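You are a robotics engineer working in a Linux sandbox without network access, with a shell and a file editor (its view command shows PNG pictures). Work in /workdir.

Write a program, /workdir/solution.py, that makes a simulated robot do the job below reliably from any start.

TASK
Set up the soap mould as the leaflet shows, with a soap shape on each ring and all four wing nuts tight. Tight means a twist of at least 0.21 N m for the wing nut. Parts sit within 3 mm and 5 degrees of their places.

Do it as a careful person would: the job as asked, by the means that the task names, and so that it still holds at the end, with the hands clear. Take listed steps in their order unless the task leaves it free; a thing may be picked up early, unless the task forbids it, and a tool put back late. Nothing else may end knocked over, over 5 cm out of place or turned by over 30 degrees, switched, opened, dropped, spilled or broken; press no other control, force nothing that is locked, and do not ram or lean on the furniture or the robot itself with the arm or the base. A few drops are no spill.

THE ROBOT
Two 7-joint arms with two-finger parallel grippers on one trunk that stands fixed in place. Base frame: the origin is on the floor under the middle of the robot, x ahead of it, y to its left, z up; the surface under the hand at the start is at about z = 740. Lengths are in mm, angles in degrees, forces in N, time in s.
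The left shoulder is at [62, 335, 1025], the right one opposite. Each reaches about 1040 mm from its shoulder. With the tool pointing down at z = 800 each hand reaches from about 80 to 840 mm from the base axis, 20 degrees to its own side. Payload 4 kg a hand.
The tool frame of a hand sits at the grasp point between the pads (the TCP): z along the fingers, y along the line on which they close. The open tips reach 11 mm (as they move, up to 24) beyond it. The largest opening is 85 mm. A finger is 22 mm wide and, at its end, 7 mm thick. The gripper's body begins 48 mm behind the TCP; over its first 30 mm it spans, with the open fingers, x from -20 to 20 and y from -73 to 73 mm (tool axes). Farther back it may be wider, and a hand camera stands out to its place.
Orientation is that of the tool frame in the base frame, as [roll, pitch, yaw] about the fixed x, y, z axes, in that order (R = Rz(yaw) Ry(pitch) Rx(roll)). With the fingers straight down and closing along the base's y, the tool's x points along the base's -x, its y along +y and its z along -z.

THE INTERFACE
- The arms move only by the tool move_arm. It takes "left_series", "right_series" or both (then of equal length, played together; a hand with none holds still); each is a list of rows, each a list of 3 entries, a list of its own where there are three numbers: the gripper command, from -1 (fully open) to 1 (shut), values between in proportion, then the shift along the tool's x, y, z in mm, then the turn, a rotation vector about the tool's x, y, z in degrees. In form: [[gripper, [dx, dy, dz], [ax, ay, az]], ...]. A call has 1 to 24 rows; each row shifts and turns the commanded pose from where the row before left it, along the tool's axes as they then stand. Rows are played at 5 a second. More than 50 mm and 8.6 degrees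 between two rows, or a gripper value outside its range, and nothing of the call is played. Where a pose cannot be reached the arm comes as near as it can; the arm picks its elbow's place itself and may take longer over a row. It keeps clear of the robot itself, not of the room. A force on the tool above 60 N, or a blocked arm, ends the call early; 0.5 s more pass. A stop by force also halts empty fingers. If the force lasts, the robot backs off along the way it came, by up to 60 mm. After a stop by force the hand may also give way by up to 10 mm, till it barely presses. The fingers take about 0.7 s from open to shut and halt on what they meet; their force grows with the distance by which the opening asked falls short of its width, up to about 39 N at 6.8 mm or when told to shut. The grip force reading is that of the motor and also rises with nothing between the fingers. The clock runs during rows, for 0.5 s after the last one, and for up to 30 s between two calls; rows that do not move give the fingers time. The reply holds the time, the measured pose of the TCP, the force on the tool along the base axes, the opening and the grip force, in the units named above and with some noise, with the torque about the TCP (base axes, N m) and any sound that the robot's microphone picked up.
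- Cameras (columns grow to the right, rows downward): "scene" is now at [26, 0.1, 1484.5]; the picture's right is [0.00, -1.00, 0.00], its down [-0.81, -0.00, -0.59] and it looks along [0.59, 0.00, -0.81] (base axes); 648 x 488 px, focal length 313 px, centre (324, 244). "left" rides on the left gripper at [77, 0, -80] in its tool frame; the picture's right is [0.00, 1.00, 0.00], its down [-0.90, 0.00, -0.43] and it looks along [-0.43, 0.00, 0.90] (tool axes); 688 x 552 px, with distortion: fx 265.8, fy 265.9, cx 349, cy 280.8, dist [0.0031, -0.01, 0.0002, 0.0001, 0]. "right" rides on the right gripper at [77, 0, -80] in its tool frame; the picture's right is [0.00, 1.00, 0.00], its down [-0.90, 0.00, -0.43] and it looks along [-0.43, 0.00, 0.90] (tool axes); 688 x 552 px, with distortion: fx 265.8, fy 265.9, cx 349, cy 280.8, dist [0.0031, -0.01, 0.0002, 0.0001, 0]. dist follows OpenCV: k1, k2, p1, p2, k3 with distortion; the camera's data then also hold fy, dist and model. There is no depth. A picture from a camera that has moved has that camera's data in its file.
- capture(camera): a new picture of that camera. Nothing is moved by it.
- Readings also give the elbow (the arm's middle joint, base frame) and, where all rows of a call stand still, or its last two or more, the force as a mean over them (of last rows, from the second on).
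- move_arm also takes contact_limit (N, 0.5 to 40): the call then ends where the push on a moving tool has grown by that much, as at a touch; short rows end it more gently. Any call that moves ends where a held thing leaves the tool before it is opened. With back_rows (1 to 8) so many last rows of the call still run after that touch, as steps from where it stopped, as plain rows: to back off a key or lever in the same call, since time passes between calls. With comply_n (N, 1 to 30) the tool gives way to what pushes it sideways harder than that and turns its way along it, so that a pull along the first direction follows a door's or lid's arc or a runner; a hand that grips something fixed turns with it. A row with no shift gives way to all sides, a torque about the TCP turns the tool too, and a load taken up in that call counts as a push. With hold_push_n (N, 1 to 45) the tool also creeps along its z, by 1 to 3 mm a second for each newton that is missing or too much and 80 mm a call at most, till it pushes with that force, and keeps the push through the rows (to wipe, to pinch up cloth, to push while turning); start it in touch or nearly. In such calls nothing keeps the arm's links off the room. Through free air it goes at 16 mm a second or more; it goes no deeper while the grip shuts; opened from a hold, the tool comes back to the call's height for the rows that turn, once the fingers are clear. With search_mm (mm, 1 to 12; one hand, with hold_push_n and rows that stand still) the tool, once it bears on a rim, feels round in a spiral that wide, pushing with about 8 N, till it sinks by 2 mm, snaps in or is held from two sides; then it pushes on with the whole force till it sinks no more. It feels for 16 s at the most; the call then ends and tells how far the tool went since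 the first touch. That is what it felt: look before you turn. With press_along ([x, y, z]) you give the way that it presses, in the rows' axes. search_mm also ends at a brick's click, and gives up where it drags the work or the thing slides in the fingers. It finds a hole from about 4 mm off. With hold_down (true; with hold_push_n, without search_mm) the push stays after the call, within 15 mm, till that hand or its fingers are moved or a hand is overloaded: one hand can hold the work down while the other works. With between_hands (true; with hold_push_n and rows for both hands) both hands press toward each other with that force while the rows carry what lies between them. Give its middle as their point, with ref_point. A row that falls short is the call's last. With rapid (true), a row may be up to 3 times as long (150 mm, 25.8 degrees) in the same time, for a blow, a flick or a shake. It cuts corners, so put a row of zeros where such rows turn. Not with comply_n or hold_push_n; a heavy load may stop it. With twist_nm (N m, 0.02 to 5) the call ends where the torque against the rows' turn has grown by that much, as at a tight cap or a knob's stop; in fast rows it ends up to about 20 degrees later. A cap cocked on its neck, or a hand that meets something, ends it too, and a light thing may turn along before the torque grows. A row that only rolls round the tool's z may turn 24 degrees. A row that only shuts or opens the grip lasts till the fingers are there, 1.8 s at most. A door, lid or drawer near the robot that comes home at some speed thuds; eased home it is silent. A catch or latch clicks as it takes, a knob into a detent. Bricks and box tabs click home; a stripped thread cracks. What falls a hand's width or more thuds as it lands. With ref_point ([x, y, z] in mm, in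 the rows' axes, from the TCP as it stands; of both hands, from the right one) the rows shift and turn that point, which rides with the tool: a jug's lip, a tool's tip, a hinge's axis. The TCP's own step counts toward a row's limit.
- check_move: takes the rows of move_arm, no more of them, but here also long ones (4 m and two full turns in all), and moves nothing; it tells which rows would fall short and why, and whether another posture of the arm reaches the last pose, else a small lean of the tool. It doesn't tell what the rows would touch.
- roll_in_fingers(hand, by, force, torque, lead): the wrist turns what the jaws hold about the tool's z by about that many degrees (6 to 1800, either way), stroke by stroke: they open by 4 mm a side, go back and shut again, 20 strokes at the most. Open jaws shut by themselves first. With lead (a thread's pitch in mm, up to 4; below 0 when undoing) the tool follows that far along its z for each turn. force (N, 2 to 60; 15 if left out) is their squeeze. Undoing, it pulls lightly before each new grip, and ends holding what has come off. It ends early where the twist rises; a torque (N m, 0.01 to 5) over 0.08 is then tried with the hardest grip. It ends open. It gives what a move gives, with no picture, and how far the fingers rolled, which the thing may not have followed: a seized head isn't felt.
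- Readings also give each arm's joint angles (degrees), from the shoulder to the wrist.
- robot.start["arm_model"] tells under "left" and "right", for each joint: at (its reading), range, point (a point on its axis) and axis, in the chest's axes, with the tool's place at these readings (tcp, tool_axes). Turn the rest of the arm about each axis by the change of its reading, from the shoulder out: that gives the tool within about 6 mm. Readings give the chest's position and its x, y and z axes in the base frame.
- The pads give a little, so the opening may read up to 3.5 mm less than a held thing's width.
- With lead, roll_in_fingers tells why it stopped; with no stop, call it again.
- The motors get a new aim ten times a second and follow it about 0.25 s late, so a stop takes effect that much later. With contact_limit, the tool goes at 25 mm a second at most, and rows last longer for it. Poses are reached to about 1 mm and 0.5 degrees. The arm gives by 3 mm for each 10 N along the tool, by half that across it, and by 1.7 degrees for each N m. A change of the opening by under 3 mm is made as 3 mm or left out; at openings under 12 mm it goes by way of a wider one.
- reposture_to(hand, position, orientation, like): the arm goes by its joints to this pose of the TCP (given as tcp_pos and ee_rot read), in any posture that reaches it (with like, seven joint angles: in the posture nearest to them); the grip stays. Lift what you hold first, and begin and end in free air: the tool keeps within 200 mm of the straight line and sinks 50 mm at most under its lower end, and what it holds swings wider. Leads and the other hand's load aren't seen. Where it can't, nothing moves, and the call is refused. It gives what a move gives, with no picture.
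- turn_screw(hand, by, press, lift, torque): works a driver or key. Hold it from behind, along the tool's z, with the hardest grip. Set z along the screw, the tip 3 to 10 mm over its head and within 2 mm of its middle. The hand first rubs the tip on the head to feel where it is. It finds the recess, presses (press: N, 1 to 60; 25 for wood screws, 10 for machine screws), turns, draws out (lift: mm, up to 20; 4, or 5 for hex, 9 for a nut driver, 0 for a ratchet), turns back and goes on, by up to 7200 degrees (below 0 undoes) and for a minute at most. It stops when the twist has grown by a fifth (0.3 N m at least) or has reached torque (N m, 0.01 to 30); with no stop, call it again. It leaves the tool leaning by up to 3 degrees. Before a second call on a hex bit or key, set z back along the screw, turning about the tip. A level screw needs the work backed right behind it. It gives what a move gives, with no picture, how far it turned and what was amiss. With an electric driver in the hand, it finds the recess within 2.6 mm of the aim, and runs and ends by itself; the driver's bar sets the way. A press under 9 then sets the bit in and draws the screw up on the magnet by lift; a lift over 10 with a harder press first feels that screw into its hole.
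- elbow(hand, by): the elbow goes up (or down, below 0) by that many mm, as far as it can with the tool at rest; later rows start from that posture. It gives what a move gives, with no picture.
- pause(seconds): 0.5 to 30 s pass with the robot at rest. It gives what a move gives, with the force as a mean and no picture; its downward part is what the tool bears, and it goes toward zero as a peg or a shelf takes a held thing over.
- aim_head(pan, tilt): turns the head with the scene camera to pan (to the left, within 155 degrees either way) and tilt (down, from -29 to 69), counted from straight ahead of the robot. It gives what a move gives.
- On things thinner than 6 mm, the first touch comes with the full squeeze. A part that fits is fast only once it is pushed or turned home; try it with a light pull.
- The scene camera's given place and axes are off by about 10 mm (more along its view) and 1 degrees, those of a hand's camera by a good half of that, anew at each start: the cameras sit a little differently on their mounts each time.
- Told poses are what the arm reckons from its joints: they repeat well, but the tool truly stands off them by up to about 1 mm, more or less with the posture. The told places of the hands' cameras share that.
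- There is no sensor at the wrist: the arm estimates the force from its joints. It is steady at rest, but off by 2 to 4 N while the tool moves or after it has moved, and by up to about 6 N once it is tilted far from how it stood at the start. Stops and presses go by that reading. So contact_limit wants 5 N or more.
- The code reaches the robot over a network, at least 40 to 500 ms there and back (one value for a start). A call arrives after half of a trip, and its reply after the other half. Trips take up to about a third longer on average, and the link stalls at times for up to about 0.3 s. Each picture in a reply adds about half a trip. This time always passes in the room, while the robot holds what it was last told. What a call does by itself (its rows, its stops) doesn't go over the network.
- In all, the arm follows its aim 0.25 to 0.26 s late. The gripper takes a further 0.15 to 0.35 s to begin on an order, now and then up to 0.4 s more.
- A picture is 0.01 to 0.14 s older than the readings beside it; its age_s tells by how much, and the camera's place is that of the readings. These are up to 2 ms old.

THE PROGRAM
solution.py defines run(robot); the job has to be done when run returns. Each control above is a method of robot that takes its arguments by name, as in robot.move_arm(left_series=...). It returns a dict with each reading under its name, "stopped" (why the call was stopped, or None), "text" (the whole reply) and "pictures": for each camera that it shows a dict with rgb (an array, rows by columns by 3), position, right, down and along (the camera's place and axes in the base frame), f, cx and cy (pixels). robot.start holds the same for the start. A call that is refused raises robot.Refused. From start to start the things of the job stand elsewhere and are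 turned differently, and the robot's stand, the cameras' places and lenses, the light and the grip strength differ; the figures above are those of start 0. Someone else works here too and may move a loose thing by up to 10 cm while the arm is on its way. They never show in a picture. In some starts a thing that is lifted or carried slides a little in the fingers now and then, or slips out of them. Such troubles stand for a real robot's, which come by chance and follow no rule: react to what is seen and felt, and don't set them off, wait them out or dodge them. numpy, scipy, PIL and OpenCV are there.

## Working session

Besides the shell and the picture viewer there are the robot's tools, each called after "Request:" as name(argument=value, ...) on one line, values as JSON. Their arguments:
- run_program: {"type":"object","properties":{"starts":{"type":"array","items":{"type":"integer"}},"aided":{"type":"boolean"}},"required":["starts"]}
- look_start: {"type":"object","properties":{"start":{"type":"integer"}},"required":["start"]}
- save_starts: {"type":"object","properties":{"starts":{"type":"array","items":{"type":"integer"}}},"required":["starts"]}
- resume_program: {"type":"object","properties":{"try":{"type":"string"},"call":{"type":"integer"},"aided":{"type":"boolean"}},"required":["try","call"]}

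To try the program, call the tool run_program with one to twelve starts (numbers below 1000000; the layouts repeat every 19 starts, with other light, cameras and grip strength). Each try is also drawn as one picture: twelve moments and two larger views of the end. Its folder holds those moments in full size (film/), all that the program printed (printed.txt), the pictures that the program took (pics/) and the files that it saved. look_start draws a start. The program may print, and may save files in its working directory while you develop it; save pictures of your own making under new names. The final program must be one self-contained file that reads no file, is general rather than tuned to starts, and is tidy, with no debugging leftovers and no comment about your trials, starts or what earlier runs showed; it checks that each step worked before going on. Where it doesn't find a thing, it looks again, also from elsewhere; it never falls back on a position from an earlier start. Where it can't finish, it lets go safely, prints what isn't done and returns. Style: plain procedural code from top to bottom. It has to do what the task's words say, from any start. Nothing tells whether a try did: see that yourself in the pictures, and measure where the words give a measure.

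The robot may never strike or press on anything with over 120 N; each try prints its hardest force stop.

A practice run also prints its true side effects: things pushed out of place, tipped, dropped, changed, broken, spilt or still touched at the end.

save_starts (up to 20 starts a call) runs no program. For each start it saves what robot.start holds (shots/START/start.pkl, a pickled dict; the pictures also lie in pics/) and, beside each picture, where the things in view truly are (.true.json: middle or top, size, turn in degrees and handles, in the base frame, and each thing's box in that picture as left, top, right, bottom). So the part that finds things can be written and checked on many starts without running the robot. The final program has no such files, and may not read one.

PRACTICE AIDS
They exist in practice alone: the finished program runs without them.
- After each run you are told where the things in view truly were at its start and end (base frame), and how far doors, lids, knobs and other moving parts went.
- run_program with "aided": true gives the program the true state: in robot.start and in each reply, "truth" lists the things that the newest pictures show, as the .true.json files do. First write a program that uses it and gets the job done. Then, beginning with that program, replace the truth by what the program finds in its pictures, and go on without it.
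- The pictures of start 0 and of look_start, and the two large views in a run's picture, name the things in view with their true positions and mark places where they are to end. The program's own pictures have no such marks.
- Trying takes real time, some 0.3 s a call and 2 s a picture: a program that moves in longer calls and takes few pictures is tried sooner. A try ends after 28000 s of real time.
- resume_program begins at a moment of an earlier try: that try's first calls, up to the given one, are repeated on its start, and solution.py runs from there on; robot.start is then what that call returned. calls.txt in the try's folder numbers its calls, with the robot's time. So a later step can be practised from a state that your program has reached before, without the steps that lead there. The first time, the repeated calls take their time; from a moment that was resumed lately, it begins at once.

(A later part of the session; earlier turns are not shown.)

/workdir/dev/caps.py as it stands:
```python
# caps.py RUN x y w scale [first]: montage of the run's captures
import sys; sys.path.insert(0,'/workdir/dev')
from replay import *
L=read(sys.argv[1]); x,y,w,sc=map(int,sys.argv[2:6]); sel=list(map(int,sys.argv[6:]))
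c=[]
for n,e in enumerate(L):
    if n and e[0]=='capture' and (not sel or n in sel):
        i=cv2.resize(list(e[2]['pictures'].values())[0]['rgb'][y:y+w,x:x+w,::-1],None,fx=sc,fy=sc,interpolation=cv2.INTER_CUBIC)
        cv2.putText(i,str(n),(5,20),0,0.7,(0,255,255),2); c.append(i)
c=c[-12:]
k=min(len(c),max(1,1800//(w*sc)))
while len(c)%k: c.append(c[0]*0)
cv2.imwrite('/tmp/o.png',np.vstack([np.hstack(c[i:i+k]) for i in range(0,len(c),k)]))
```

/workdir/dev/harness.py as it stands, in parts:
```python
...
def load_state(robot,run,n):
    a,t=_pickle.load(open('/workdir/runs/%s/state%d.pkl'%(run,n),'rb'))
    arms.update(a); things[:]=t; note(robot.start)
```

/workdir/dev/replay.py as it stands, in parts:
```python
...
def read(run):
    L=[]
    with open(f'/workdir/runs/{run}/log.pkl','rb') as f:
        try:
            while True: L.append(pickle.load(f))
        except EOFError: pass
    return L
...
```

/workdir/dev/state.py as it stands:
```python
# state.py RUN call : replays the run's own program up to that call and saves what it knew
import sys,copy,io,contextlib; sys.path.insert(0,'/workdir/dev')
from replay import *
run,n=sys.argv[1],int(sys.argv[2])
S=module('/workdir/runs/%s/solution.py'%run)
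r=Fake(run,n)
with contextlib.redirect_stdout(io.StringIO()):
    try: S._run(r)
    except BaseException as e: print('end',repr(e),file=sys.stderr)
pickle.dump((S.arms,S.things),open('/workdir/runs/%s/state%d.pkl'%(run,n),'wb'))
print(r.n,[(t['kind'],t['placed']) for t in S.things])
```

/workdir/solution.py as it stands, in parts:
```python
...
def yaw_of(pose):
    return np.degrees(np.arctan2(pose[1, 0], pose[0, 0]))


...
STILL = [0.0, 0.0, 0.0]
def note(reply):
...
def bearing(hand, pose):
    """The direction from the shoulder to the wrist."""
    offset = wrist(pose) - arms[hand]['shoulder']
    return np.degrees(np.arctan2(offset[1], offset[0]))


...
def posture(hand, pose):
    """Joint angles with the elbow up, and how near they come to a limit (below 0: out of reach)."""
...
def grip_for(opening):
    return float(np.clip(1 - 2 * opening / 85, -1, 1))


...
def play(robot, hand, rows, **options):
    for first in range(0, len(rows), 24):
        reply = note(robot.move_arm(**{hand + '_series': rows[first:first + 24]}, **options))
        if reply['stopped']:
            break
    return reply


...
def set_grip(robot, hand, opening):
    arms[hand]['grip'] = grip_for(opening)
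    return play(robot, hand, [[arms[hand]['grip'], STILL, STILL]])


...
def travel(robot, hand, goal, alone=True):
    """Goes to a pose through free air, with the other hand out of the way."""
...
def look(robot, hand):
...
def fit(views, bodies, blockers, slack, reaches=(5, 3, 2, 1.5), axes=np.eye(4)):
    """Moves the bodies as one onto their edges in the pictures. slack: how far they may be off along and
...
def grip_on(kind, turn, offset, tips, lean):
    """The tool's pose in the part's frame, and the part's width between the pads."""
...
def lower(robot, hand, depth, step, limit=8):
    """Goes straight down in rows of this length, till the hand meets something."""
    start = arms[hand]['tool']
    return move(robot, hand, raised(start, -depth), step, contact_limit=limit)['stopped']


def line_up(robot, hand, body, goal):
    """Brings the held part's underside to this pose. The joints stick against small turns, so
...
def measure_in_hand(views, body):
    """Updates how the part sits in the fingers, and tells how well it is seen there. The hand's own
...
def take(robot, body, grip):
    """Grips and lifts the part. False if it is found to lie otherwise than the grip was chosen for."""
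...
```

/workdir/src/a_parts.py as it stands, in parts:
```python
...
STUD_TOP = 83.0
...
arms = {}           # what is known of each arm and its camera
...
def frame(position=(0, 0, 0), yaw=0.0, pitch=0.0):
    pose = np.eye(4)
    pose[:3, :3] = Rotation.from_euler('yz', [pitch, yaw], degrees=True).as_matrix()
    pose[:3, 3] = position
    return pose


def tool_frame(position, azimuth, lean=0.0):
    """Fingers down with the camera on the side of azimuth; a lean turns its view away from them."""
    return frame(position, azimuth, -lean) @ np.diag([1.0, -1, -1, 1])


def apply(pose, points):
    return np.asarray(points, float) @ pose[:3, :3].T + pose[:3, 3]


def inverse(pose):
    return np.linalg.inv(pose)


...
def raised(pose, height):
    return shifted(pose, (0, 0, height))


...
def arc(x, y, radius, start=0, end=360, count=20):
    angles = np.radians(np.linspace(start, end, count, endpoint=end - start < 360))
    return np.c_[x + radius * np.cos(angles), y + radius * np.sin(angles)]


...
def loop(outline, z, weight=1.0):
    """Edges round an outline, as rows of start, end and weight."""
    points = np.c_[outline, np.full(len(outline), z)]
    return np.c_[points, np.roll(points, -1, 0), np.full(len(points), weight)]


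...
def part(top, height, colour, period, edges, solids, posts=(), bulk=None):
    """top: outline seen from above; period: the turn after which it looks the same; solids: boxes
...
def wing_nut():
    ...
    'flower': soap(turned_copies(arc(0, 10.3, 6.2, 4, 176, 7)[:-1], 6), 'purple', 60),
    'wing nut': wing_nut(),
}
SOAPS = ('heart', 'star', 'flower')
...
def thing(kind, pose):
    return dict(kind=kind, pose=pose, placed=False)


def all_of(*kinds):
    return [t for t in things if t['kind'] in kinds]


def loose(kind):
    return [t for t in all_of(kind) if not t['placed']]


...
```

View /tmp/o.png

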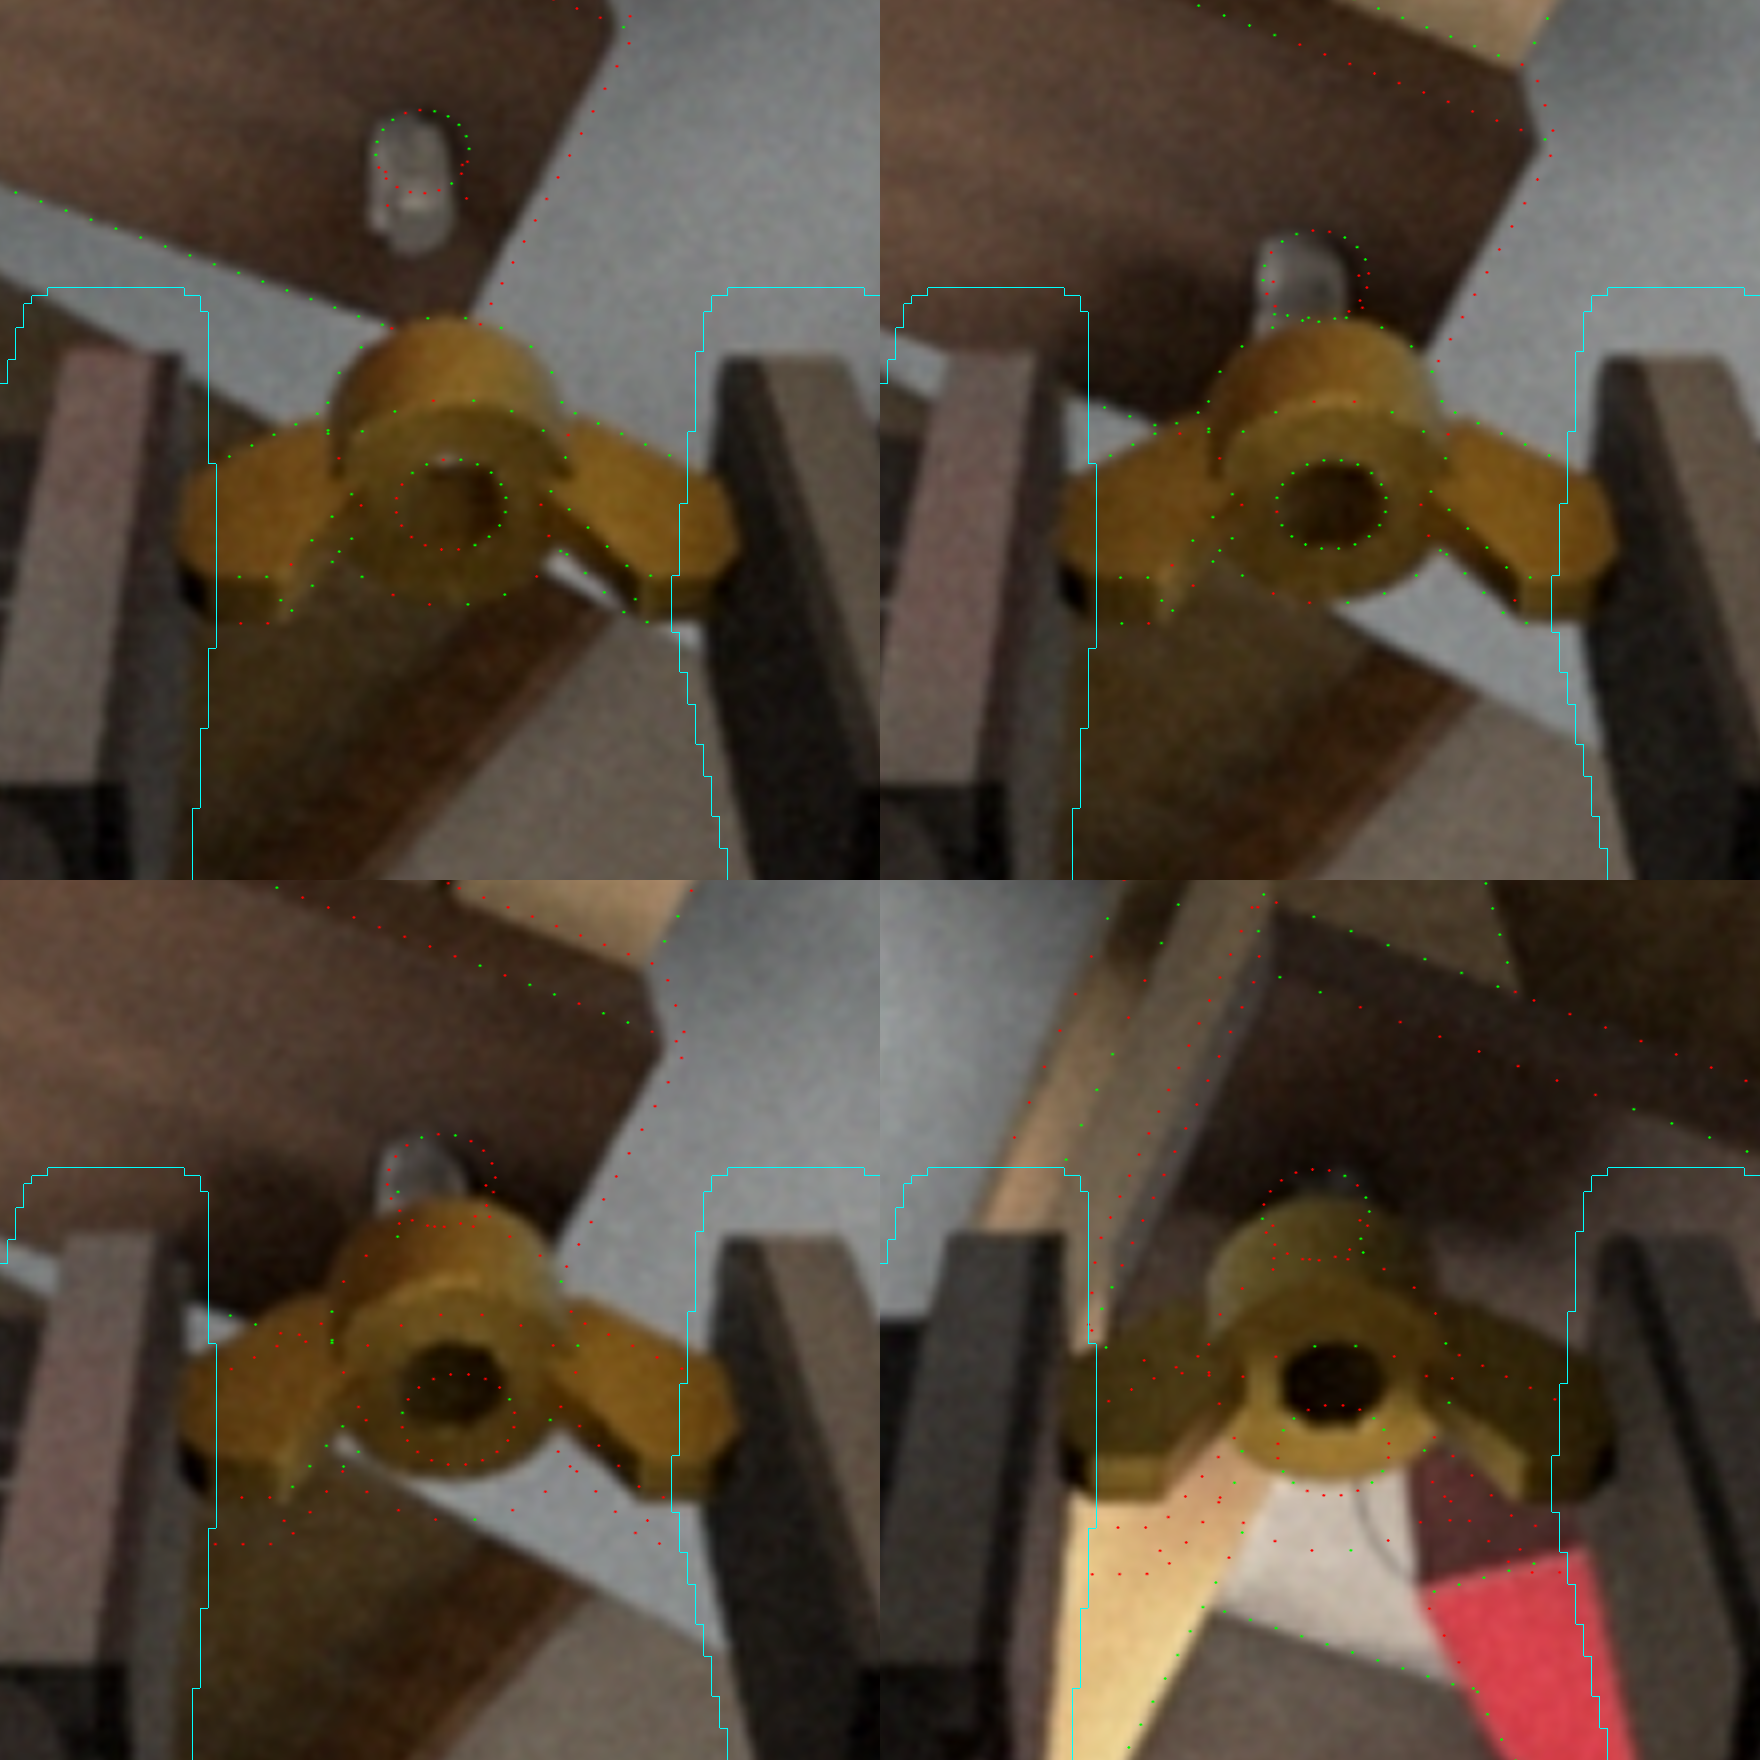

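```bash
cd /workdir; python3 - <<'E'
p='src/a_parts.py'; s=open(p).read()
s=s.replace("    'wing nut': wing_nut(),\n","""    'stud': part(arc(0, 0, 3), 13, None, 360, loop(arc(0, 0, 3), 13), [(-2, -2, 0, 2, 2, 12)], [(0, 0, 3, 0, 13)]),
    'wing nut': wing_nut(),
""")
open(p,'w').write(s)
E
cat > dev/exp2.py <<'E'

def run(robot):
    load_state(robot,'014_start13',518)
    base=all_of('base')[0]
    kind='wing nut'
    place=frame((-112,-90,STUD_TOP))
    place=frame((112,90,STUD_TOP))
    hand='left'
    body=min(loose(kind),key=lambda t:np.linalg.norm(t['pose'][:2,3]-(476,121)))
    hold,width=max((grip_on(kind,t,0,5,0) for t in (90,270)),key=lambda g:posture(hand,body['pose']@g[0])[1])
    grip=dict(hand=hand,hold=hold,width=width,tips=5)
    assert take(robot,body,grip)
    spot=apply(base['pose'],place[:3,3])
    tool=tool_frame(spot,0)
    azimuth=bearing(hand,tool)+135
    goal=tool_frame(spot,azimuth)@body['held']
    goal[:3,3]=spot
    travel(robot,hand,raised(goal@inverse(body['held']),16))
    stud=thing('stud',frame(spot-(0,0,13)))
    for i in range(2):
        view=look(robot,hand)
        print('held',measure_in_hand([view],body))
        print('stud',fit([view],[stud],[body],(2,2,0,0,0,0)),stud['pose'][:3,3]-spot)
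        goal[:2,3]=stud['pose'][:2,3]
        line_up(robot,hand,body,raised(goal,12))
    home=(goal@inverse(body['held']))[2,3]
    line_up(robot,hand,body,raised(goal,3))
    look(robot,hand)
    lower(robot,hand,12,1,6)
    print('z',arms[hand]['tool'][2,3]-home)
    look(robot,hand)
    for i in range(3):
        note(robot.move_arm(left_series=[[1,STILL,[0,0,15]]]*6,hold_push_n=5))
        print('z',arms[hand]['tool'][2,3]-home,arms[hand]['joints'])
    look(robot,hand)
    lower(robot,hand,-5,1,6)
    print('z',arms[hand]['tool'][2,3]-home)
    look(robot,hand)
E
cat src/[a-z]_*.py dev/exp2.py dev/harness.py > solution.py; echo "VERBOSE=True" >> solution.py
```

```text
(no output)
```

Request:
resume_program(try="014_start13", call=518, aided=true)

```text
start 13: the program ran to its end; ended at 915 s after 44 calls; force stops 0; side effects: sm nut3 is still touched; picture: runs/017_start13/film.png
truly, at the start (base frame, mm): mould base middle [494.0, -76.0, 781.0], turned -170.0 degrees; long divider middle [438.0, -351.0, 768.0], turned -95.0 degrees; long wall middle [362.0, 365.0, 760.0], turned 85.0 degrees; end wall middle [472.0, -353.0, 768.0], turned -95.0 degrees; cross divider middle [375.0, -345.0, 768.0], turned -95.0 degrees; clamp bar middle [512.0, 259.0, 746.0], turned -84.0 degrees; long wall middle [452.0, 289.0, 760.0], turned 89.0 degrees; end wall middle [651.0, -322.0, 760.0], turned 89.0 degrees; cross divider middle [406.0, -348.0, 768.0], turned -95.0 degrees; clamp bar middle [575.0, 219.0, 746.0], turned -93.0 degrees; soap heart middle [745.0, -350.0, 752.0], turned -171.0 degrees; soap star middle [608.0, -476.0, 752.0], turned 101.0 degrees; soap flower middle [607.0, -268.0, 752.0], turned 30.0 degrees; soap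 flower middle [581.0, -368.0, 752.0], turned -19.0 degrees; soap star middle [733.0, -408.0, 752.0], turned 39.0 degrees; soap heart middle [717.0, -254.0, 752.0], turned -89.0 degrees
truly, at the end (base frame, mm): mould base middle [494.0, -76.0, 781.0], turned -170.0 degrees; long divider middle [494.0, -76.0, 778.0], turned -170.0 degrees; long wall middle [478.0, 13.0, 778.0], turned -170.0 degrees; end wall middle [399.0, -93.0, 778.0], turned -80.0 degrees; cross divider middle [464.0, -82.0, 778.0], turned -80.0 degrees; clamp bar middle [384.0, -96.0, 804.0], turned -80.0 degrees; long wall middle [511.0, -165.0, 778.0], turned 10.0 degrees; end wall middle [590.0, -59.0, 778.0], turned 100.0 degrees; cross divider middle [525.0, -71.0, 778.0], turned -80.0 degrees; clamp bar middle [604.0, -56.0, 804.0], turned 100.0 degrees; soap heart middle [549.0, -24.0, 770.0], turned -170.0 degrees; soap star middle [487.0, -35.0, 770.0], turned -98.0 degrees; soap flower middle [425.0, -48.0, 770.0], turned -110.0 degrees; soap flower middle [563.0, -106.0, 770.0], turned -50.0 degrees; soap star middle [503.0, -114.0, 770.0], turned 10.0 degrees; soap heart middle [441.0, -128.0, 770.0], turned 10.0 degrees
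1, 105.6] w 32.8 F [0.6, 0.0, 1.4] M [0.2, 0.09, 0.03]  []
      line up 2 [ 0.16  0.35 -0.44] 0.8
  # 26 move_arm left {} t 892.3 [588.1, 33.5, 854.2] [180.0, 0.1, 105.6] w 32.8 F [-0.1, 0.0, 1.6] M [0.25, -0.08, 0.04]  []
  # 27 move_arm left {} t 893.2 [588.0, 32.2, 854.6] [180.0, 0.1, 105.6] w 32.8 F [0.6, 0.0, 1.1] M [0.29, 0.07, 0.03]  []
  # 28 move_arm left {} t 894.0 [588.1, 33.7, 854.3] [180.0, 0.1, 105.6] w 32.8 F [0.4, 0.0, 0.6] M [0.28, 0.02, 0.01]  []
  # 29 move_arm left {} t 894.8 [587.8, 32.4, 855.3] [180.0, 0.1, 105.6] w 32.8 F [0.8, -0.3, 1.3] M [0.35, 0.09, -0.06]  []
  # 30 move_arm left {} t 895.5 [588.0, 33.3, 854.9] [180.0, 0.1, 105.6] w 32.8 F [0.8, 0.0, 0.5] M [0.28, 0.07, -0.05]  []
  # 31 move_arm left {} t 896.3 [587.7, 33.2, 854.5] [180.0, 0.1, 105.6] w 32.8 F [0.9, -0.1, 0.5] M [0.29, 0.1, -0.07]  []
      line up 5 [-0.03 -0.32 -0.34] 0.8
  # 32 pause right {'seconds': 0.5} t 897.4 [330.1, -334.0, 1030.9] [179.9, -0.1, 89.8] w 85.1 F [0.1, 0.1, 0.4] M [-0.18, 0.27, -0.01]  []
  # 34 move_arm left {'contact_limit': 6} t 900.5 [587.5, 33.1, 844.3] [-179.9, 0.0, 105.5] w 32.8 F [-0.1, 0.9, 4.3] M [0.27, 0.23, 0.03]  []
z -7.260135569713043
  # 35 pause right {'seconds': 0.5} t 901.5 [330.0, -334.0, 1030.9] [179.9, -0.1, 89.8] w 85.1 F [0.3, 0.2, 0.2] M [-0.18, 0.3, -0.01]  []
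  # 37 move_arm left {'hold_push_n': 5} t 904.6 [587.2, 33.2, 844.1] [-179.9, 0.0, 16.1] w 32.8 F [-3.8, 1.6, 6.4] M [0.05, 0.0, 0.08]  []
z -7.460135569712975 [ 17.4  53.4 -26.3  65.3  22.9  66.3 -59.5]
  # 38 move_arm left {'hold_push_n': 5} t 907.5 [587.4, 33.5, 843.8] [-179.9, 0.1, -74.0] w 32.8 F [-1.0, 1.8, 4.6] M [0.07, 0.12, -0.03]  []
z -7.760135569713043 [ 10.8  57.6 -43.3  65.1  38.   70.6  22. ]
  # 39 move_arm left {'hold_push_n': 5} t 910.4 [587.6, 33.2, 843.4] [-179.9, 0.2, -164.1] w 32.8 F [-1.4, 2.2, 4.5] M [0.02, -0.02, 0.15]  []
z -8.16013556971302 [  6.4  62.7 -57.8  65.   50.8  76.2 105.6]
  # 40 pause right {'seconds': 0.5} t 911.4 [330.0, -334.0, 1031.0] [179.9, -0.1, 89.8] w 85.1 F [0.4, 0.1, 0.4] M [-0.18, 0.32, -0.02]  []
  # 42 move_arm left {'contact_limit': 6} t 913.7 [587.8, 32.9, 843.4] [-179.9, 0.2, -164.2] w 32.8 F [0.7, 1.6, -1.0] M [-0.05, -0.05, 0.12] stopped in row 5 (left hand): the force on the tool changed by as much as was asked; the commanded pose now li []
z -8.16013556971302
  # 43 pause right {'seconds': 0.5} t 914.7 [330.1, -334.0, 1030.9] [179.9, -0.1, 89.8] w 85.1 F [0.3, 0.1, 0.3] M [-0.17, 0.31, -0.02]  []
```

```bash
cd /workdir; python3 dev/state.py 017_start13 44 | cut -c1-10; cat > dev/exp2.py <<'E'

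def run(robot):
    load_state(robot,'017_start13',44)
    hand='left'
    r=note(robot.roll_in_fingers(hand=hand,by=360,force=20,torque=0.3,lead=1.0)); print(r['text'])
    look(robot,hand)
    r=note(robot.roll_in_fingers(hand=hand,by=1800,force=20,torque=0.3,lead=1.0)); print(r['text'][-700:])
    look(robot,hand)
E
cat src/[a-z]_*.py dev/exp2.py dev/harness.py > solution.py; echo "VERBOSE=True" >> solution.py; tail -3 runs/017_start13/calls.txt
```

```text
44 [('leaf
560 913.7 s move_arm
561 914.7 s pause
562 914.8 s capture
```

Request:
resume_program(try="017_start13", call=562, aided=true)

```text
start 13: the program ran to its end; ended at 1012 s after 6 calls; force stops 0; side effects: none; picture: runs/018_start13/film.png
truly, at the start (base frame, mm): mould base middle [494.0, -76.0, 781.0], turned -170.0 degrees; long divider middle [438.0, -351.0, 768.0], turned -95.0 degrees; long wall middle [362.0, 365.0, 760.0], turned 85.0 degrees; end wall middle [472.0, -353.0, 768.0], turned -95.0 degrees; cross divider middle [375.0, -345.0, 768.0], turned -95.0 degrees; clamp bar middle [512.0, 259.0, 746.0], turned -84.0 degrees; long wall middle [452.0, 289.0, 760.0], turned 89.0 degrees; end wall middle [651.0, -322.0, 760.0], turned 89.0 degrees; cross divider middle [406.0, -348.0, 768.0], turned -95.0 degrees; clamp bar middle [575.0, 219.0, 746.0], turned -93.0 degrees; soap heart middle [745.0, -350.0, 752.0], turned -171.0 degrees; soap star middle [608.0, -476.0, 752.0], turned 101.0 degrees; soap flower middle [607.0, -268.0, 752.0], turned 30.0 degrees; soap flower middle [581.0, -368.0, 752.0], turned -19.0 degrees; soap star middle [733.0, -408.0, 752.0], turned 39.0 degrees; soap heart middle [717.0, -254.0, 752.0], turned -89.0 degrees
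truly, at the end (base frame, mm): mould base middle [494.0, -75.0, 781.0], turned -170.0 degrees; long divider middle [494.0, -76.0, 778.0], turned -170.0 degrees; long wall middle [477.0, 13.0, 778.0], turned -170.0 degrees; end wall middle [398.0, -93.0, 778.0], turned -80.0 degrees; cross divider middle [464.0, -82.0, 778.0], turned -79.0 degrees; clamp bar middle [383.0, -96.0, 804.0], turned -80.0 degrees; long wall middle [511.0, -164.0, 778.0], turned 10.0 degrees; end wall middle [590.0, -59.0, 778.0], turned 101.0 degrees; cross divider middle [525.0, -71.0, 778.0], turned -79.0 degrees; clamp bar middle [604.0, -56.0, 804.0], turned 100.0 degrees; soap heart middle [548.0, -24.0, 770.0], turned -170.0 degrees; soap star middle [487.0, -35.0, 770.0], turned -98.0 degrees; soap flower middle [425.0, -48.0, 770.0], turned -110.0 degrees; soap flower middle [563.0, -106.0, 770.0], turned -50.0 degrees; soap star middle [503.0, -114.0, 770.0], turned 10.0 degrees; soap heart middle [441.0, -128.0, 770.0], turned 10.0 degrees
  # 1 roll_in_fingers left {'by': 360, 'force': 20, 'torque': 0.3, 'lead': 1.0} t 947.4 [587.0, 33.2, 842.6] [-179.9, 0.3, -163.9] w 48.4 F [0.7, 0.1, 0.8] M [0.14, 0.02, -0.06]  ['fingers rolled: 360.0', 'strokes: 3']
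t: 947.4
left_tcp_pos: [587.0, 33.2, 842.6]
left_ee_rot: [-179.9, 0.3, -163.9]
left_wrist_force: [0.7, 0.1, 0.8]
left_mean force: [0.7, 0.11, 0.75]
left_wrist_torque: [0.14, 0.02, -0.06]
left_grip_width: 48.4
left_gripper_force: 0.0
left_joint angles: [11.5, 56.9, -41.1, 65.6, 36.3, 69.4, 112.6]
left_elbow: [403.9, 266.9, 1258.0]
right_tcp_pos: [330.0, -334.4, 1031.0]
right_ee_rot: [179.9, -0.1, 89.8]
right_wrist_force: [-0.1, 0.9, 0.1]
right_mean force: [0.03, 0.68, 0.09]
right_wrist_torque: [-0.11, 0.18, 0.04]
right_grip_width: 85.1
right_gripper_force: 0.1
right_joint angles: [-25.0, -3.4, -22.0, 112.5, -1.5, 70.6, 93.3]
right_elbow: [33.0, -323.9, 1444.9]
chest position: [-0.0, 0.0, 1024.7]
chest axes: [[1.0, 0.0, 0.0], [0.0, 1.0, 0.0], [0.0, 0.0, 1.0]]
head pan, tilt: [0.0, 48.1]
fingers rolled: 360.0
strokes: 3
  # 2 pause right {'seconds': 0.5} t 948.5 [330.0, -334.4, 1031.0] [179.9, -0.1, 89.8] w 85.1 F [0.0, 0.7, 0.1] M [-0.09, 0.19, 0.04]  []
  # 4 roll_in_fingers left {'by': 1800, 'force': 20, 'torque': 0.3, 'lead': 1.0} t 1010.4 [587.5, 33.4, 840.9] [-179.2, 0.3, 146.1] w 48.8 F [1.2, -0.2, 0.8] M [0.23, 0.11, 0.0]  ['fingers rolled: 770.0', 'strokes: 5']
: [0.99, -0.14, 0.85]
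left_wrist_torque: [0.23, 0.11, 0.0]
left_grip_width: 48.8
left_gripper_force: 0.1
left_joint angles: [9.7, 58.1, -44.7, 65.5, 38.6, 70.2, 161.7]
left_elbow: [411.0, 278.1, 1251.0]
right_tcp_pos: [330.0, -334.4, 1031.0]
right_ee_rot: [179.9, -0.1, 89.8]
right_wrist_force: [0.2, 2.3, -0.2]
right_mean force: [0.2, 2.29, -0.13]
right_wrist_torque: [-0.35, 0.28, -0.04]
right_grip_width: 85.1
right_gripper_force: 0.0
right_joint angles: [-24.9, -3.4, -22.0, 112.5, -1.5, 70.6, 93.3]
right_elbow: [33.0, -323.9, 1444.9]
chest position: [-0.0, 0.0, 1024.7]
chest axes: [[1.0, 0.0, 0.0], [0.0, 1.0, 0.0], [0.0, 0.0, 1.0]]
head pan, tilt: [0.0, 48.1]
fingers rolled: 770.0
strokes: 5
  # 5 pause right {'seconds': 0.5} t 1011.5 [330.0, -334.4, 1031.0] [179.9, -0.1, 89.8] w 85.1 F [0.2, 2.3, -0.1] M [-0.33, 0.28, -0.04]  []
```

```bash
cd /workdir; python3 dev/caps.py 018_start13 275 270 150 4; python3 - <<'E'
import sys; sys.path.insert(0,'dev')
from replay import *
L=read('018_start13')
for m,k,r in L[1:]:
    if m=='roll_in_fingers': print({a:b for a,b in r.items() if not a.startswith(('left_','right_','pictures','text','truth','chest'))})
print([t for t in L[-1][2]['truth'] if 'nut' in t['name']])
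E
```

```text
{'stopped': None, 't': 947.4, 'head pan, tilt': [0.0, 48.1], 'fingers rolled': 360.0, 'strokes': 3}
{'stopped': None, 't': 1010.4, 'head pan, tilt': [0.0, 48.1], 'fingers rolled': 770.0, 'strokes': 5}
[]
```

View /tmp/o.png

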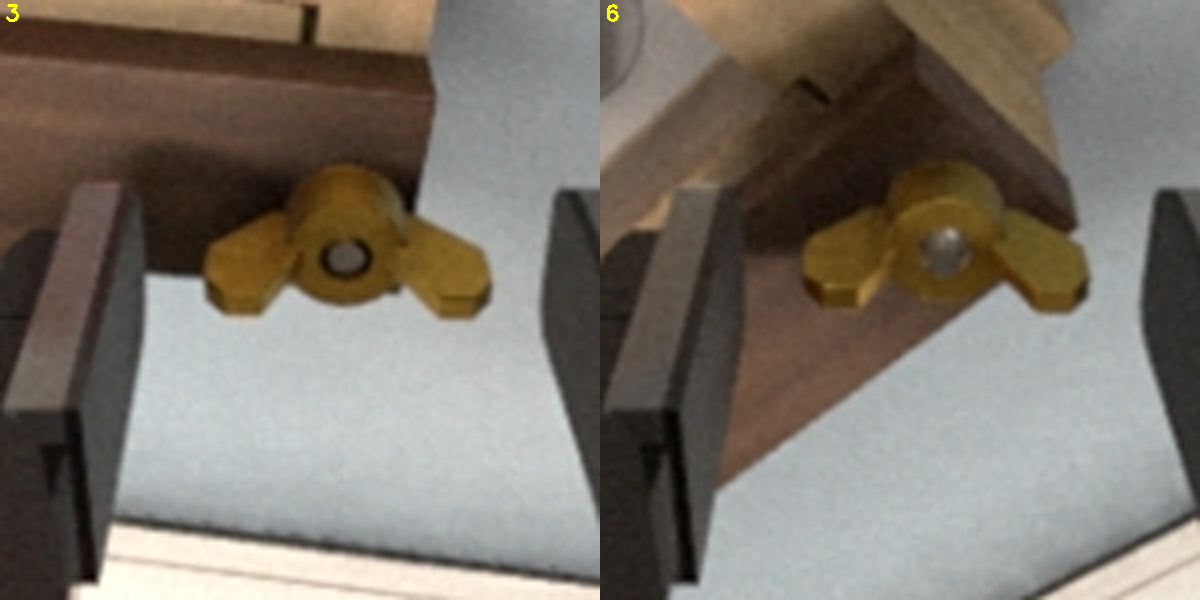

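```bash
cd /workdir; python3 dev/state.py 018_start13 6 | cut -c1-10; cat > dev/exp2.py <<'E'

def run(robot):
    load_state(robot,'018_start13',6)
    hand='left'
    for i in range(3):
        r=note(robot.roll_in_fingers(hand=hand,by=1800,force=20,torque=0.3,lead=1.0)); print({a:b for a,b in r.items() if not a.startswith(('left_','right_','pictures','text','truth','chest'))})
        look(robot,hand)
        if len([l for l in r['text'].split('\n') if not l.startswith(('t:','left_','right_','chest','head'))])>2: break
    set_grip(robot,hand,0)
    note(robot.pause(seconds=1))
    for i in range(8):
        note(robot.move_arm(left_series=[[1,STILL,[0,0,-1 if arms[hand]['joints'][6]>172 else 2]]]+[[1,STILL,STILL]]*3))
        if abs(arms[hand]['torque'][2])>0.45: break
E
cat src/[a-z]_*.py dev/exp2.py dev/harness.py > solution.py; echo "VERBOSE=True" >> solution.py; tail -1 runs/018_start13/calls.txt
```

```text
6 [('leafl
568 1011.5 s capture
```

Request:
resume_program(try="018_start13", call=568, aided=true)

```text
start 13: the program ran to its end; ended at 1132 s after 16 calls; force stops 0; side effects: sm nut3 is still touched; picture: runs/019_start13/film.png
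truly, at the start (base frame, mm): mould base middle [494.0, -76.0, 781.0], turned -170.0 degrees; long divider middle [438.0, -351.0, 768.0], turned -95.0 degrees; long wall middle [362.0, 365.0, 760.0], turned 85.0 degrees; end wall middle [472.0, -353.0, 768.0], turned -95.0 degrees; cross divider middle [375.0, -345.0, 768.0], turned -95.0 degrees; clamp bar middle [512.0, 259.0, 746.0], turned -84.0 degrees; long wall middle [452.0, 289.0, 760.0], turned 89.0 degrees; end wall middle [651.0, -322.0, 760.0], turned 89.0 degrees; cross divider middle [406.0, -348.0, 768.0], turned -95.0 degrees; clamp bar middle [575.0, 219.0, 746.0], turned -93.0 degrees; soap heart middle [745.0, -350.0, 752.0], turned -171.0 degrees; soap star middle [608.0, -476.0, 752.0], turned 101.0 degrees; soap flower middle [607.0, -268.0, 752.0], turned 30.0 degrees; soap flower middle [581.0, -368.0, 752.0], turned -19.0 degrees; soap star middle [733.0, -408.0, 752.0], turned 39.0 degrees; soap heart middle [717.0, -254.0, 752.0], turned -89.0 degrees
truly, at the end (base frame, mm): mould base middle [494.0, -75.0, 781.0], turned -170.0 degrees; long divider middle [494.0, -76.0, 778.0], turned -170.0 degrees; long wall middle [478.0, 13.0, 778.0], turned -170.0 degrees; end wall middle [399.0, -93.0, 778.0], turned -80.0 degrees; cross divider middle [464.0, -82.0, 778.0], turned -79.0 degrees; clamp bar middle [384.0, -95.0, 804.0], turned -80.0 degrees; long wall middle [511.0, -164.0, 778.0], turned 10.0 degrees; end wall middle [590.0, -59.0, 778.0], turned 101.0 degrees; cross divider middle [525.0, -70.0, 778.0], turned -79.0 degrees; clamp bar middle [604.0, -56.0, 804.0], turned 100.0 degrees; soap heart middle [549.0, -24.0, 770.0], turned -170.0 degrees; soap star middle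 [487.0, -35.0, 770.0], turned -98.0 degrees; soap flower middle [425.0, -47.0, 770.0], turned -109.0 degrees; soap flower middle [563.0, -106.0, 770.0], turned -50.0 degrees; soap star middle [503.0, -114.0, 770.0], turned 10.0 degrees; soap heart middle [441.0, -128.0, 770.0], turned 10.0 degrees
  # 1 roll_in_fingers left {'by': 1800, 'force': 20, 'torque': 0.3, 'lead': 1.0} t 1073.1 [587.6, 33.5, 839.3] [-179.7, -0.1, 145.5] w 48.8 F [1.0, 0.8, 1.4] M [0.09, 0.14, 0.02]  ['fingers rolled: 720.0', 'strokes: 5']
{'stopped': None, 't': 1073.1, 'head pan, tilt': [0.0, 48.1], 'fingers rolled': 720.0, 'strokes': 5}
  # 2 pause right {'seconds': 0.5} t 1074.2 [330.0, -334.5, 1031.0] [179.9, -0.1, 89.8] w 85.1 F [-0.1, 2.1, 0.1] M [-0.24, 0.22, -0.04]  []
  # 4 roll_in_fingers left {'by': 1800, 'force': 20, 'torque': 0.3, 'lead': 1.0} t 1117.5 [587.8, 33.5, 834.9] [179.8, 0.1, -47.2] w 14.7 F [1.2, 0.2, 1.1] M [0.05, 0.02, -0.04] the grip shut on nothing ['fingers rolled: 181.0', 'strokes: 4']
{'stopped': 'the grip shut on nothing', 't': 1117.5, 'head pan, tilt': [0.0, 48.1], 'fingers rolled': 181.0, 'strokes': 4}
  # 5 pause right {'seconds': 0.5} t 1118.5 [330.0, -334.4, 1031.0] [179.9, -0.1, 89.8] w 85.1 F [0.0, 1.9, 0.0] M [-0.2, 0.23, -0.11]  []
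  # 7 move_arm left {} t 1119.4 [587.8, 33.5, 834.9] [179.9, 0.1, -47.2] w 14.7 F [0.9, 0.5, 1.4] M [0.1, 0.16, 0.04]  []
  # 8 pause right {'seconds': 1} t 1121.0 [330.0, -334.4, 1031.0] [179.9, -0.1, 89.8] w 85.1 F [-0.1, 1.8, -0.1] M [-0.2, 0.21, -0.09]  []
  # 9 move_arm left {} t 1122.4 [587.8, 33.6, 834.9] [179.8, 0.1, -48.8] w 14.7 F [0.9, -0.2, 1.0] M [0.08, 0.09, 0.23]  []
  # 10 move_arm left {} t 1123.8 [587.7, 33.6, 834.9] [179.8, 0.1, -50.9] w 14.7 F [0.8, -0.4, 1.6] M [0.12, 0.29, 0.15]  []
  # 11 move_arm left {} t 1125.1 [587.7, 33.6, 834.9] [179.8, 0.0, -52.7] w 14.7 F [1.1, -1.0, 1.0] M [0.2, 0.24, 0.21]  []
  # 12 move_arm left {} t 1126.5 [587.7, 33.7, 834.9] [179.8, 0.0, -54.8] w 15.2 F [-0.7, 0.5, 2.1] M [0.06, -0.03, 0.21]  []
  # 13 move_arm left {} t 1127.9 [587.7, 33.7, 834.9] [179.7, 0.0, -56.7] w 15.2 F [-0.5, 0.4, 1.2] M [-0.02, -0.12, 0.27]  []
  # 14 move_arm left {} t 1129.3 [587.7, 33.7, 834.9] [179.7, 0.0, -58.6] w 15.2 F [-0.9, 0.7, 2.2] M [0.06, 0.1, 0.27]  []
  # 15 move_arm left {} t 1130.6 [587.7, 33.7, 834.9] [179.7, -0.1, -60.6] w 15.2 F [1.0, -0.9, 0.8] M [0.15, 0.28, 0.38]  []
  # 16 move_arm left {} t 1132.0 [587.7, 33.7, 834.9] [179.7, -0.1, -62.4] w 15.2 F [1.1, -1.0, 0.9] M [0.23, 0.38, 0.37]  []
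```

```bash
cd /workdir; python3 dev/caps.py 019_start13 275 270 150 4; grep -a "roll_in" -A1 runs/019_start13/printed.txt | cut -c1-400 | tail -2;  python3 - <<'E'
import sys; sys.path.insert(0,'dev')
from replay import *
L=read('019_start13')
print(L[4][2]['text'][:200], L[4][2]['left_gripper_force'])
E
```

```text
  # 4 roll_in_fingers left {'by': 1800, 'force': 20, 'torque': 0.3, 'lead': 1.0} t 1117.5 [587.8, 33.5, 834.9] [179.8, 0.1, -47.2] w 14.7 F [1.2, 0.2, 1.1] M [0.05, 0.02, -0.04] the grip shut on nothing ['fingers rolled: 181.0', 'strokes: 4']
{'stopped': 'the grip shut on nothing', 't': 1117.5, 'head pan, tilt': [0.0, 48.1], 'fingers rolled': 181.0, 'strokes': 4}
t: 1117.5
left_tcp_pos: [587.8, 33.5, 834.9]
left_ee_rot: [179.8, 0.1, -47.2]
left_wrist_force: [1.2, 0.2, 1.1]
left_mean force: [0.59, 0.45, 1.49]
left_wrist_torque: [0.05, 0.02, -0.04]
left_grip_wid 37.8
```

View /tmp/o.png

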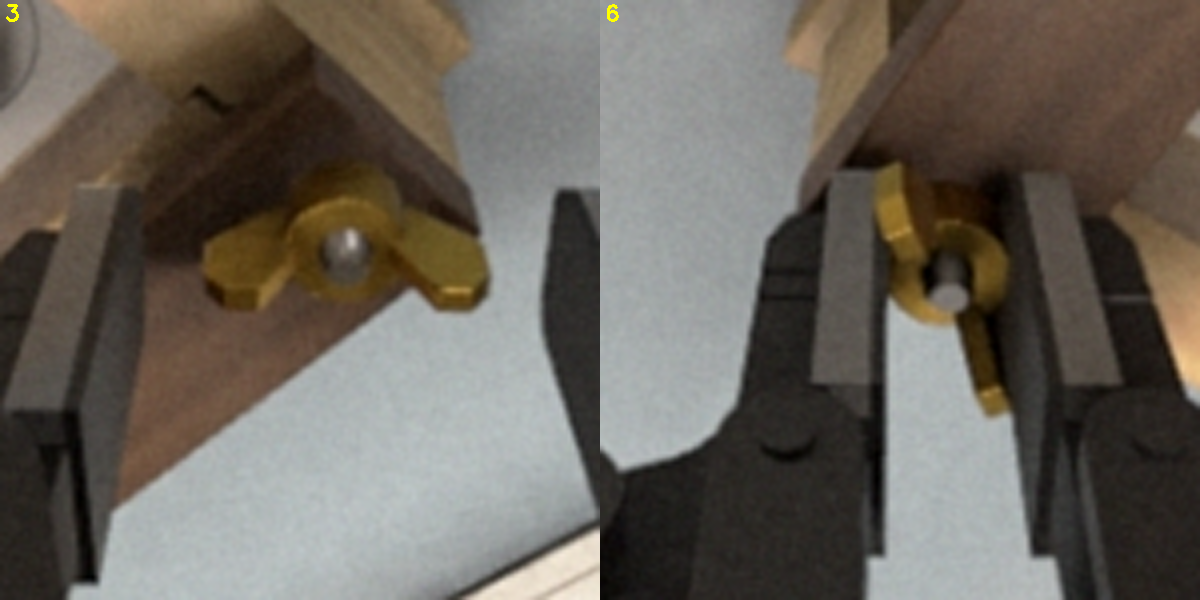

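```bash
cd /workdir; cat > dev/exp2.py <<'E'

def run(robot):
    load_state(robot,'018_start13',6)
    hand='left'; arm=arms[hand]
    def show(w,r): print(w,'yaw %.1f j7 %.1f z %.1f w %.1f'%(yaw_of(arm['tool']),arm['joints'][6],arm['tool'][2,3],arm['width']),arm['force'],arm['torque'][2],(r['stopped'] or '')[:70],r.get('sound',''),[l[:100] for l in r['text'].split('\n') if 'sound' in l or 'hear' in l])
    arm['grip']=grip_for(45)
    turned=180
    for i in range(8):
        r=play(robot,hand,[[grip_for(45),STILL,STILL]]+[[grip_for(45),STILL,[0,0,-22.5]]]*8); show('back',r)
        r=play(robot,hand,[[1,STILL,STILL]]); show('shut',r)
        r=play(robot,hand,[[1,[0,0,15/360],[0,0,15]]]*12,twist_nm=0.2); show('turn',r)
        if r['stopped']: break
    look(robot,hand)
    for i in range(14):
        r=play(robot,hand,[[1,STILL,[0,0,3]]]+[[1,STILL,STILL]]*2); show('step',r)
        if i%4==3: look(robot,hand)
        if arm['joints'][6]>172: break
E
cat src/[a-z]_*.py dev/exp2.py dev/harness.py > solution.py
```

```text
(no output)
```

Request:
resume_program(try="018_start13", call=568, aided=true)

```text
start 13: the program ran to its end; ended at 1059 s after 31 calls; force stops 0; side effects: sm nut3 is still touched; picture: runs/020_start13/film.png
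truly, at the start (base frame, mm): mould base middle [494.0, -76.0, 781.0], turned -170.0 degrees; long divider middle [438.0, -351.0, 768.0], turned -95.0 degrees; long wall middle [362.0, 365.0, 760.0], turned 85.0 degrees; end wall middle [472.0, -353.0, 768.0], turned -95.0 degrees; cross divider middle [375.0, -345.0, 768.0], turned -95.0 degrees; clamp bar middle [512.0, 259.0, 746.0], turned -84.0 degrees; long wall middle [452.0, 289.0, 760.0], turned 89.0 degrees; end wall middle [651.0, -322.0, 760.0], turned 89.0 degrees; cross divider middle [406.0, -348.0, 768.0], turned -95.0 degrees; clamp bar middle [575.0, 219.0, 746.0], turned -93.0 degrees; soap heart middle [745.0, -350.0, 752.0], turned -171.0 degrees; soap star middle [608.0, -476.0, 752.0], turned 101.0 degrees; soap flower middle [607.0, -268.0, 752.0], turned 30.0 degrees; soap flower middle [581.0, -368.0, 752.0], turned -19.0 degrees; soap star middle [733.0, -408.0, 752.0], turned 39.0 degrees; soap heart middle [717.0, -254.0, 752.0], turned -89.0 degrees
truly, at the end (base frame, mm): mould base middle [494.0, -75.0, 781.0], turned -170.0 degrees; long divider middle [494.0, -76.0, 778.0], turned -170.0 degrees; long wall middle [478.0, 13.0, 778.0], turned -170.0 degrees; end wall middle [399.0, -93.0, 778.0], turned -80.0 degrees; cross divider middle [464.0, -82.0, 778.0], turned -79.0 degrees; clamp bar middle [384.0, -95.0, 804.0], turned -80.0 degrees; long wall middle [511.0, -164.0, 778.0], turned 10.0 degrees; end wall middle [590.0, -59.0, 778.0], turned 101.0 degrees; cross divider middle [525.0, -70.0, 778.0], turned -80.0 degrees; clamp bar middle [605.0, -56.0, 804.0], turned 100.0 degrees; soap heart middle [549.0, -24.0, 770.0], turned -170.0 degrees; soap star middle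 [487.0, -35.0, 770.0], turned -98.0 degrees; soap flower middle [425.0, -47.0, 770.0], turned -110.0 degrees; soap flower middle [563.0, -106.0, 770.0], turned -50.0 degrees; soap star middle [503.0, -114.0, 770.0], turned 10.0 degrees; soap heart middle [442.0, -127.0, 770.0], turned 10.0 degrees
back yaw -33.9 j7 30.3 z 839.9 w 44.9 [0.9 0.6 1.6] 0.08   []
shut yaw -34.0 j7 30.2 z 840.4 w 32.8 [0.5 0.2 1.1] 0.04   []
turn yaw 145.9 j7 148.4 z 839.9 w 32.8 [-3.8 -0.7  2.2] -0.04   []
back yaw -33.8 j7 30.1 z 840.8 w 45.5 [0.6 0.9 0.5] -0.08   []
shut yaw -33.8 j7 30.0 z 840.4 w 32.8 [-0.6  2.9  0.9] -0.04   []
turn yaw 146.3 j7 148.0 z 839.9 w 32.8 [ 0.8  0.3 -0.8] -0.05   []
back yaw -34.1 j7 30.2 z 841.0 w 45.5 [1.6 0.  0.6] -0.17   []
shut yaw -34.0 j7 30.2 z 841.0 w 32.8 [ 1.4 -0.1  1.1] -0.15   []
  # 9 move_arm left {'twist_nm': 0.2} t 1037.6 [587.8, 34.5, 840.8] [179.5, -0.2, -59.5] w 32.8 F [0.9, -0.3, 0.6] M [0.17, 0.22, -0.06] stopped in row 3 (left hand): the torque grew by the amount asked; the commanded pose is now the measured one []
turn yaw -59.5 j7 46.8 z 840.8 w 32.8 [ 0.9 -0.3  0.6] -0.06 stopped in row 3 (left hand): the torque grew by the amount asked; the  []
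step yaw -62.1 j7 49.0 z 840.7 w 32.8 [ 0.6 -0.5  1.2] -0.03   []
step yaw -65.2 j7 51.7 z 840.7 w 32.8 [0.2 0.  0.8] 0.03   []
step yaw -68.4 j7 54.5 z 840.7 w 32.8 [1.4 0.8 0.3] -0.04   []
step yaw -71.0 j7 56.7 z 840.7 w 32.8 [0.9 0.6 0.5] 0.06   []
step yaw -74.2 j7 59.4 z 840.7 w 32.8 [ 1.2 -0.4  0.6] 0.01   []
step yaw -77.3 j7 62.1 z 840.7 w 32.8 [1.1 0.1 0.1] 0.05   []
step yaw -80.0 j7 64.4 z 840.7 w 32.8 [1.4 0.9 1.9] 0.03   []
step yaw -83.2 j7 67.2 z 840.6 w 32.8 [0.8 0.  0.6] -0.04   []
step yaw -86.2 j7 69.7 z 840.6 w 32.8 [1.2 0.2 0.8] 0.07   []
step yaw -89.0 j7 72.1 z 840.5 w 32.8 [0.2 0.4 1.2] 0.01   []
step yaw -92.1 j7 74.8 z 840.5 w 32.8 [-0.3 -0.1  1.5] 0.09   []
step yaw -95.3 j7 77.4 z 840.5 w 32.8 [1.8 0.1 1.4] -0.01   []
step yaw -98.3 j7 80.0 z 840.5 w 32.8 [0.9 0.3 1. ] -0.05   []
step yaw -101.0 j7 82.6 z 840.5 w 32.8 [ 2.6 -0.7  0.6] 0.02   []
```

```bash
cd /workdir; cat > dev/exp2.py <<'E'

def run(robot):
    load_state(robot,'018_start13',6)
    hand='left'; arm=arms[hand]
    def show(w,r): print(w,'yaw %.1f j7 %.0f z %.1f w %.1f'%(yaw_of(arm['tool']),arm['joints'][6],arm['tool'][2,3],arm['width']),arm['force'],arm['torque'][2],(r['stopped'] or '')[:30],[l[:100] for l in r['text'].split('\n') if not l.startswith(('t:','left','right_','chest','head','stopped'))])
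    arm['grip']=grip_for(45)
    for i in range(8):
        n=16 if i==0 else 8
        r=play(robot,hand,[[grip_for(45),STILL,STILL]]+[[grip_for(45),STILL,[0,0,-22.5]]]*n)
        r=play(robot,hand,[[1,STILL,STILL]])
        r=play(robot,hand,[[1,[0,0,15/360],[0,0,15]]]*12,twist_nm=0.35); show('turn',r)
        if r['stopped']: break
    look(robot,hand)
    for i in range(20):
        r=play(robot,hand,[[1,STILL,[0,0,3]]]+[[1,STILL,STILL]]*2); show('step',r)
        if i%4==3: look(robot,hand)
        if arm['joints'][6]>172: break
E
cat src/[a-z]_*.py dev/exp2.py dev/harness.py > solution.py
```

```text
(no output)
```

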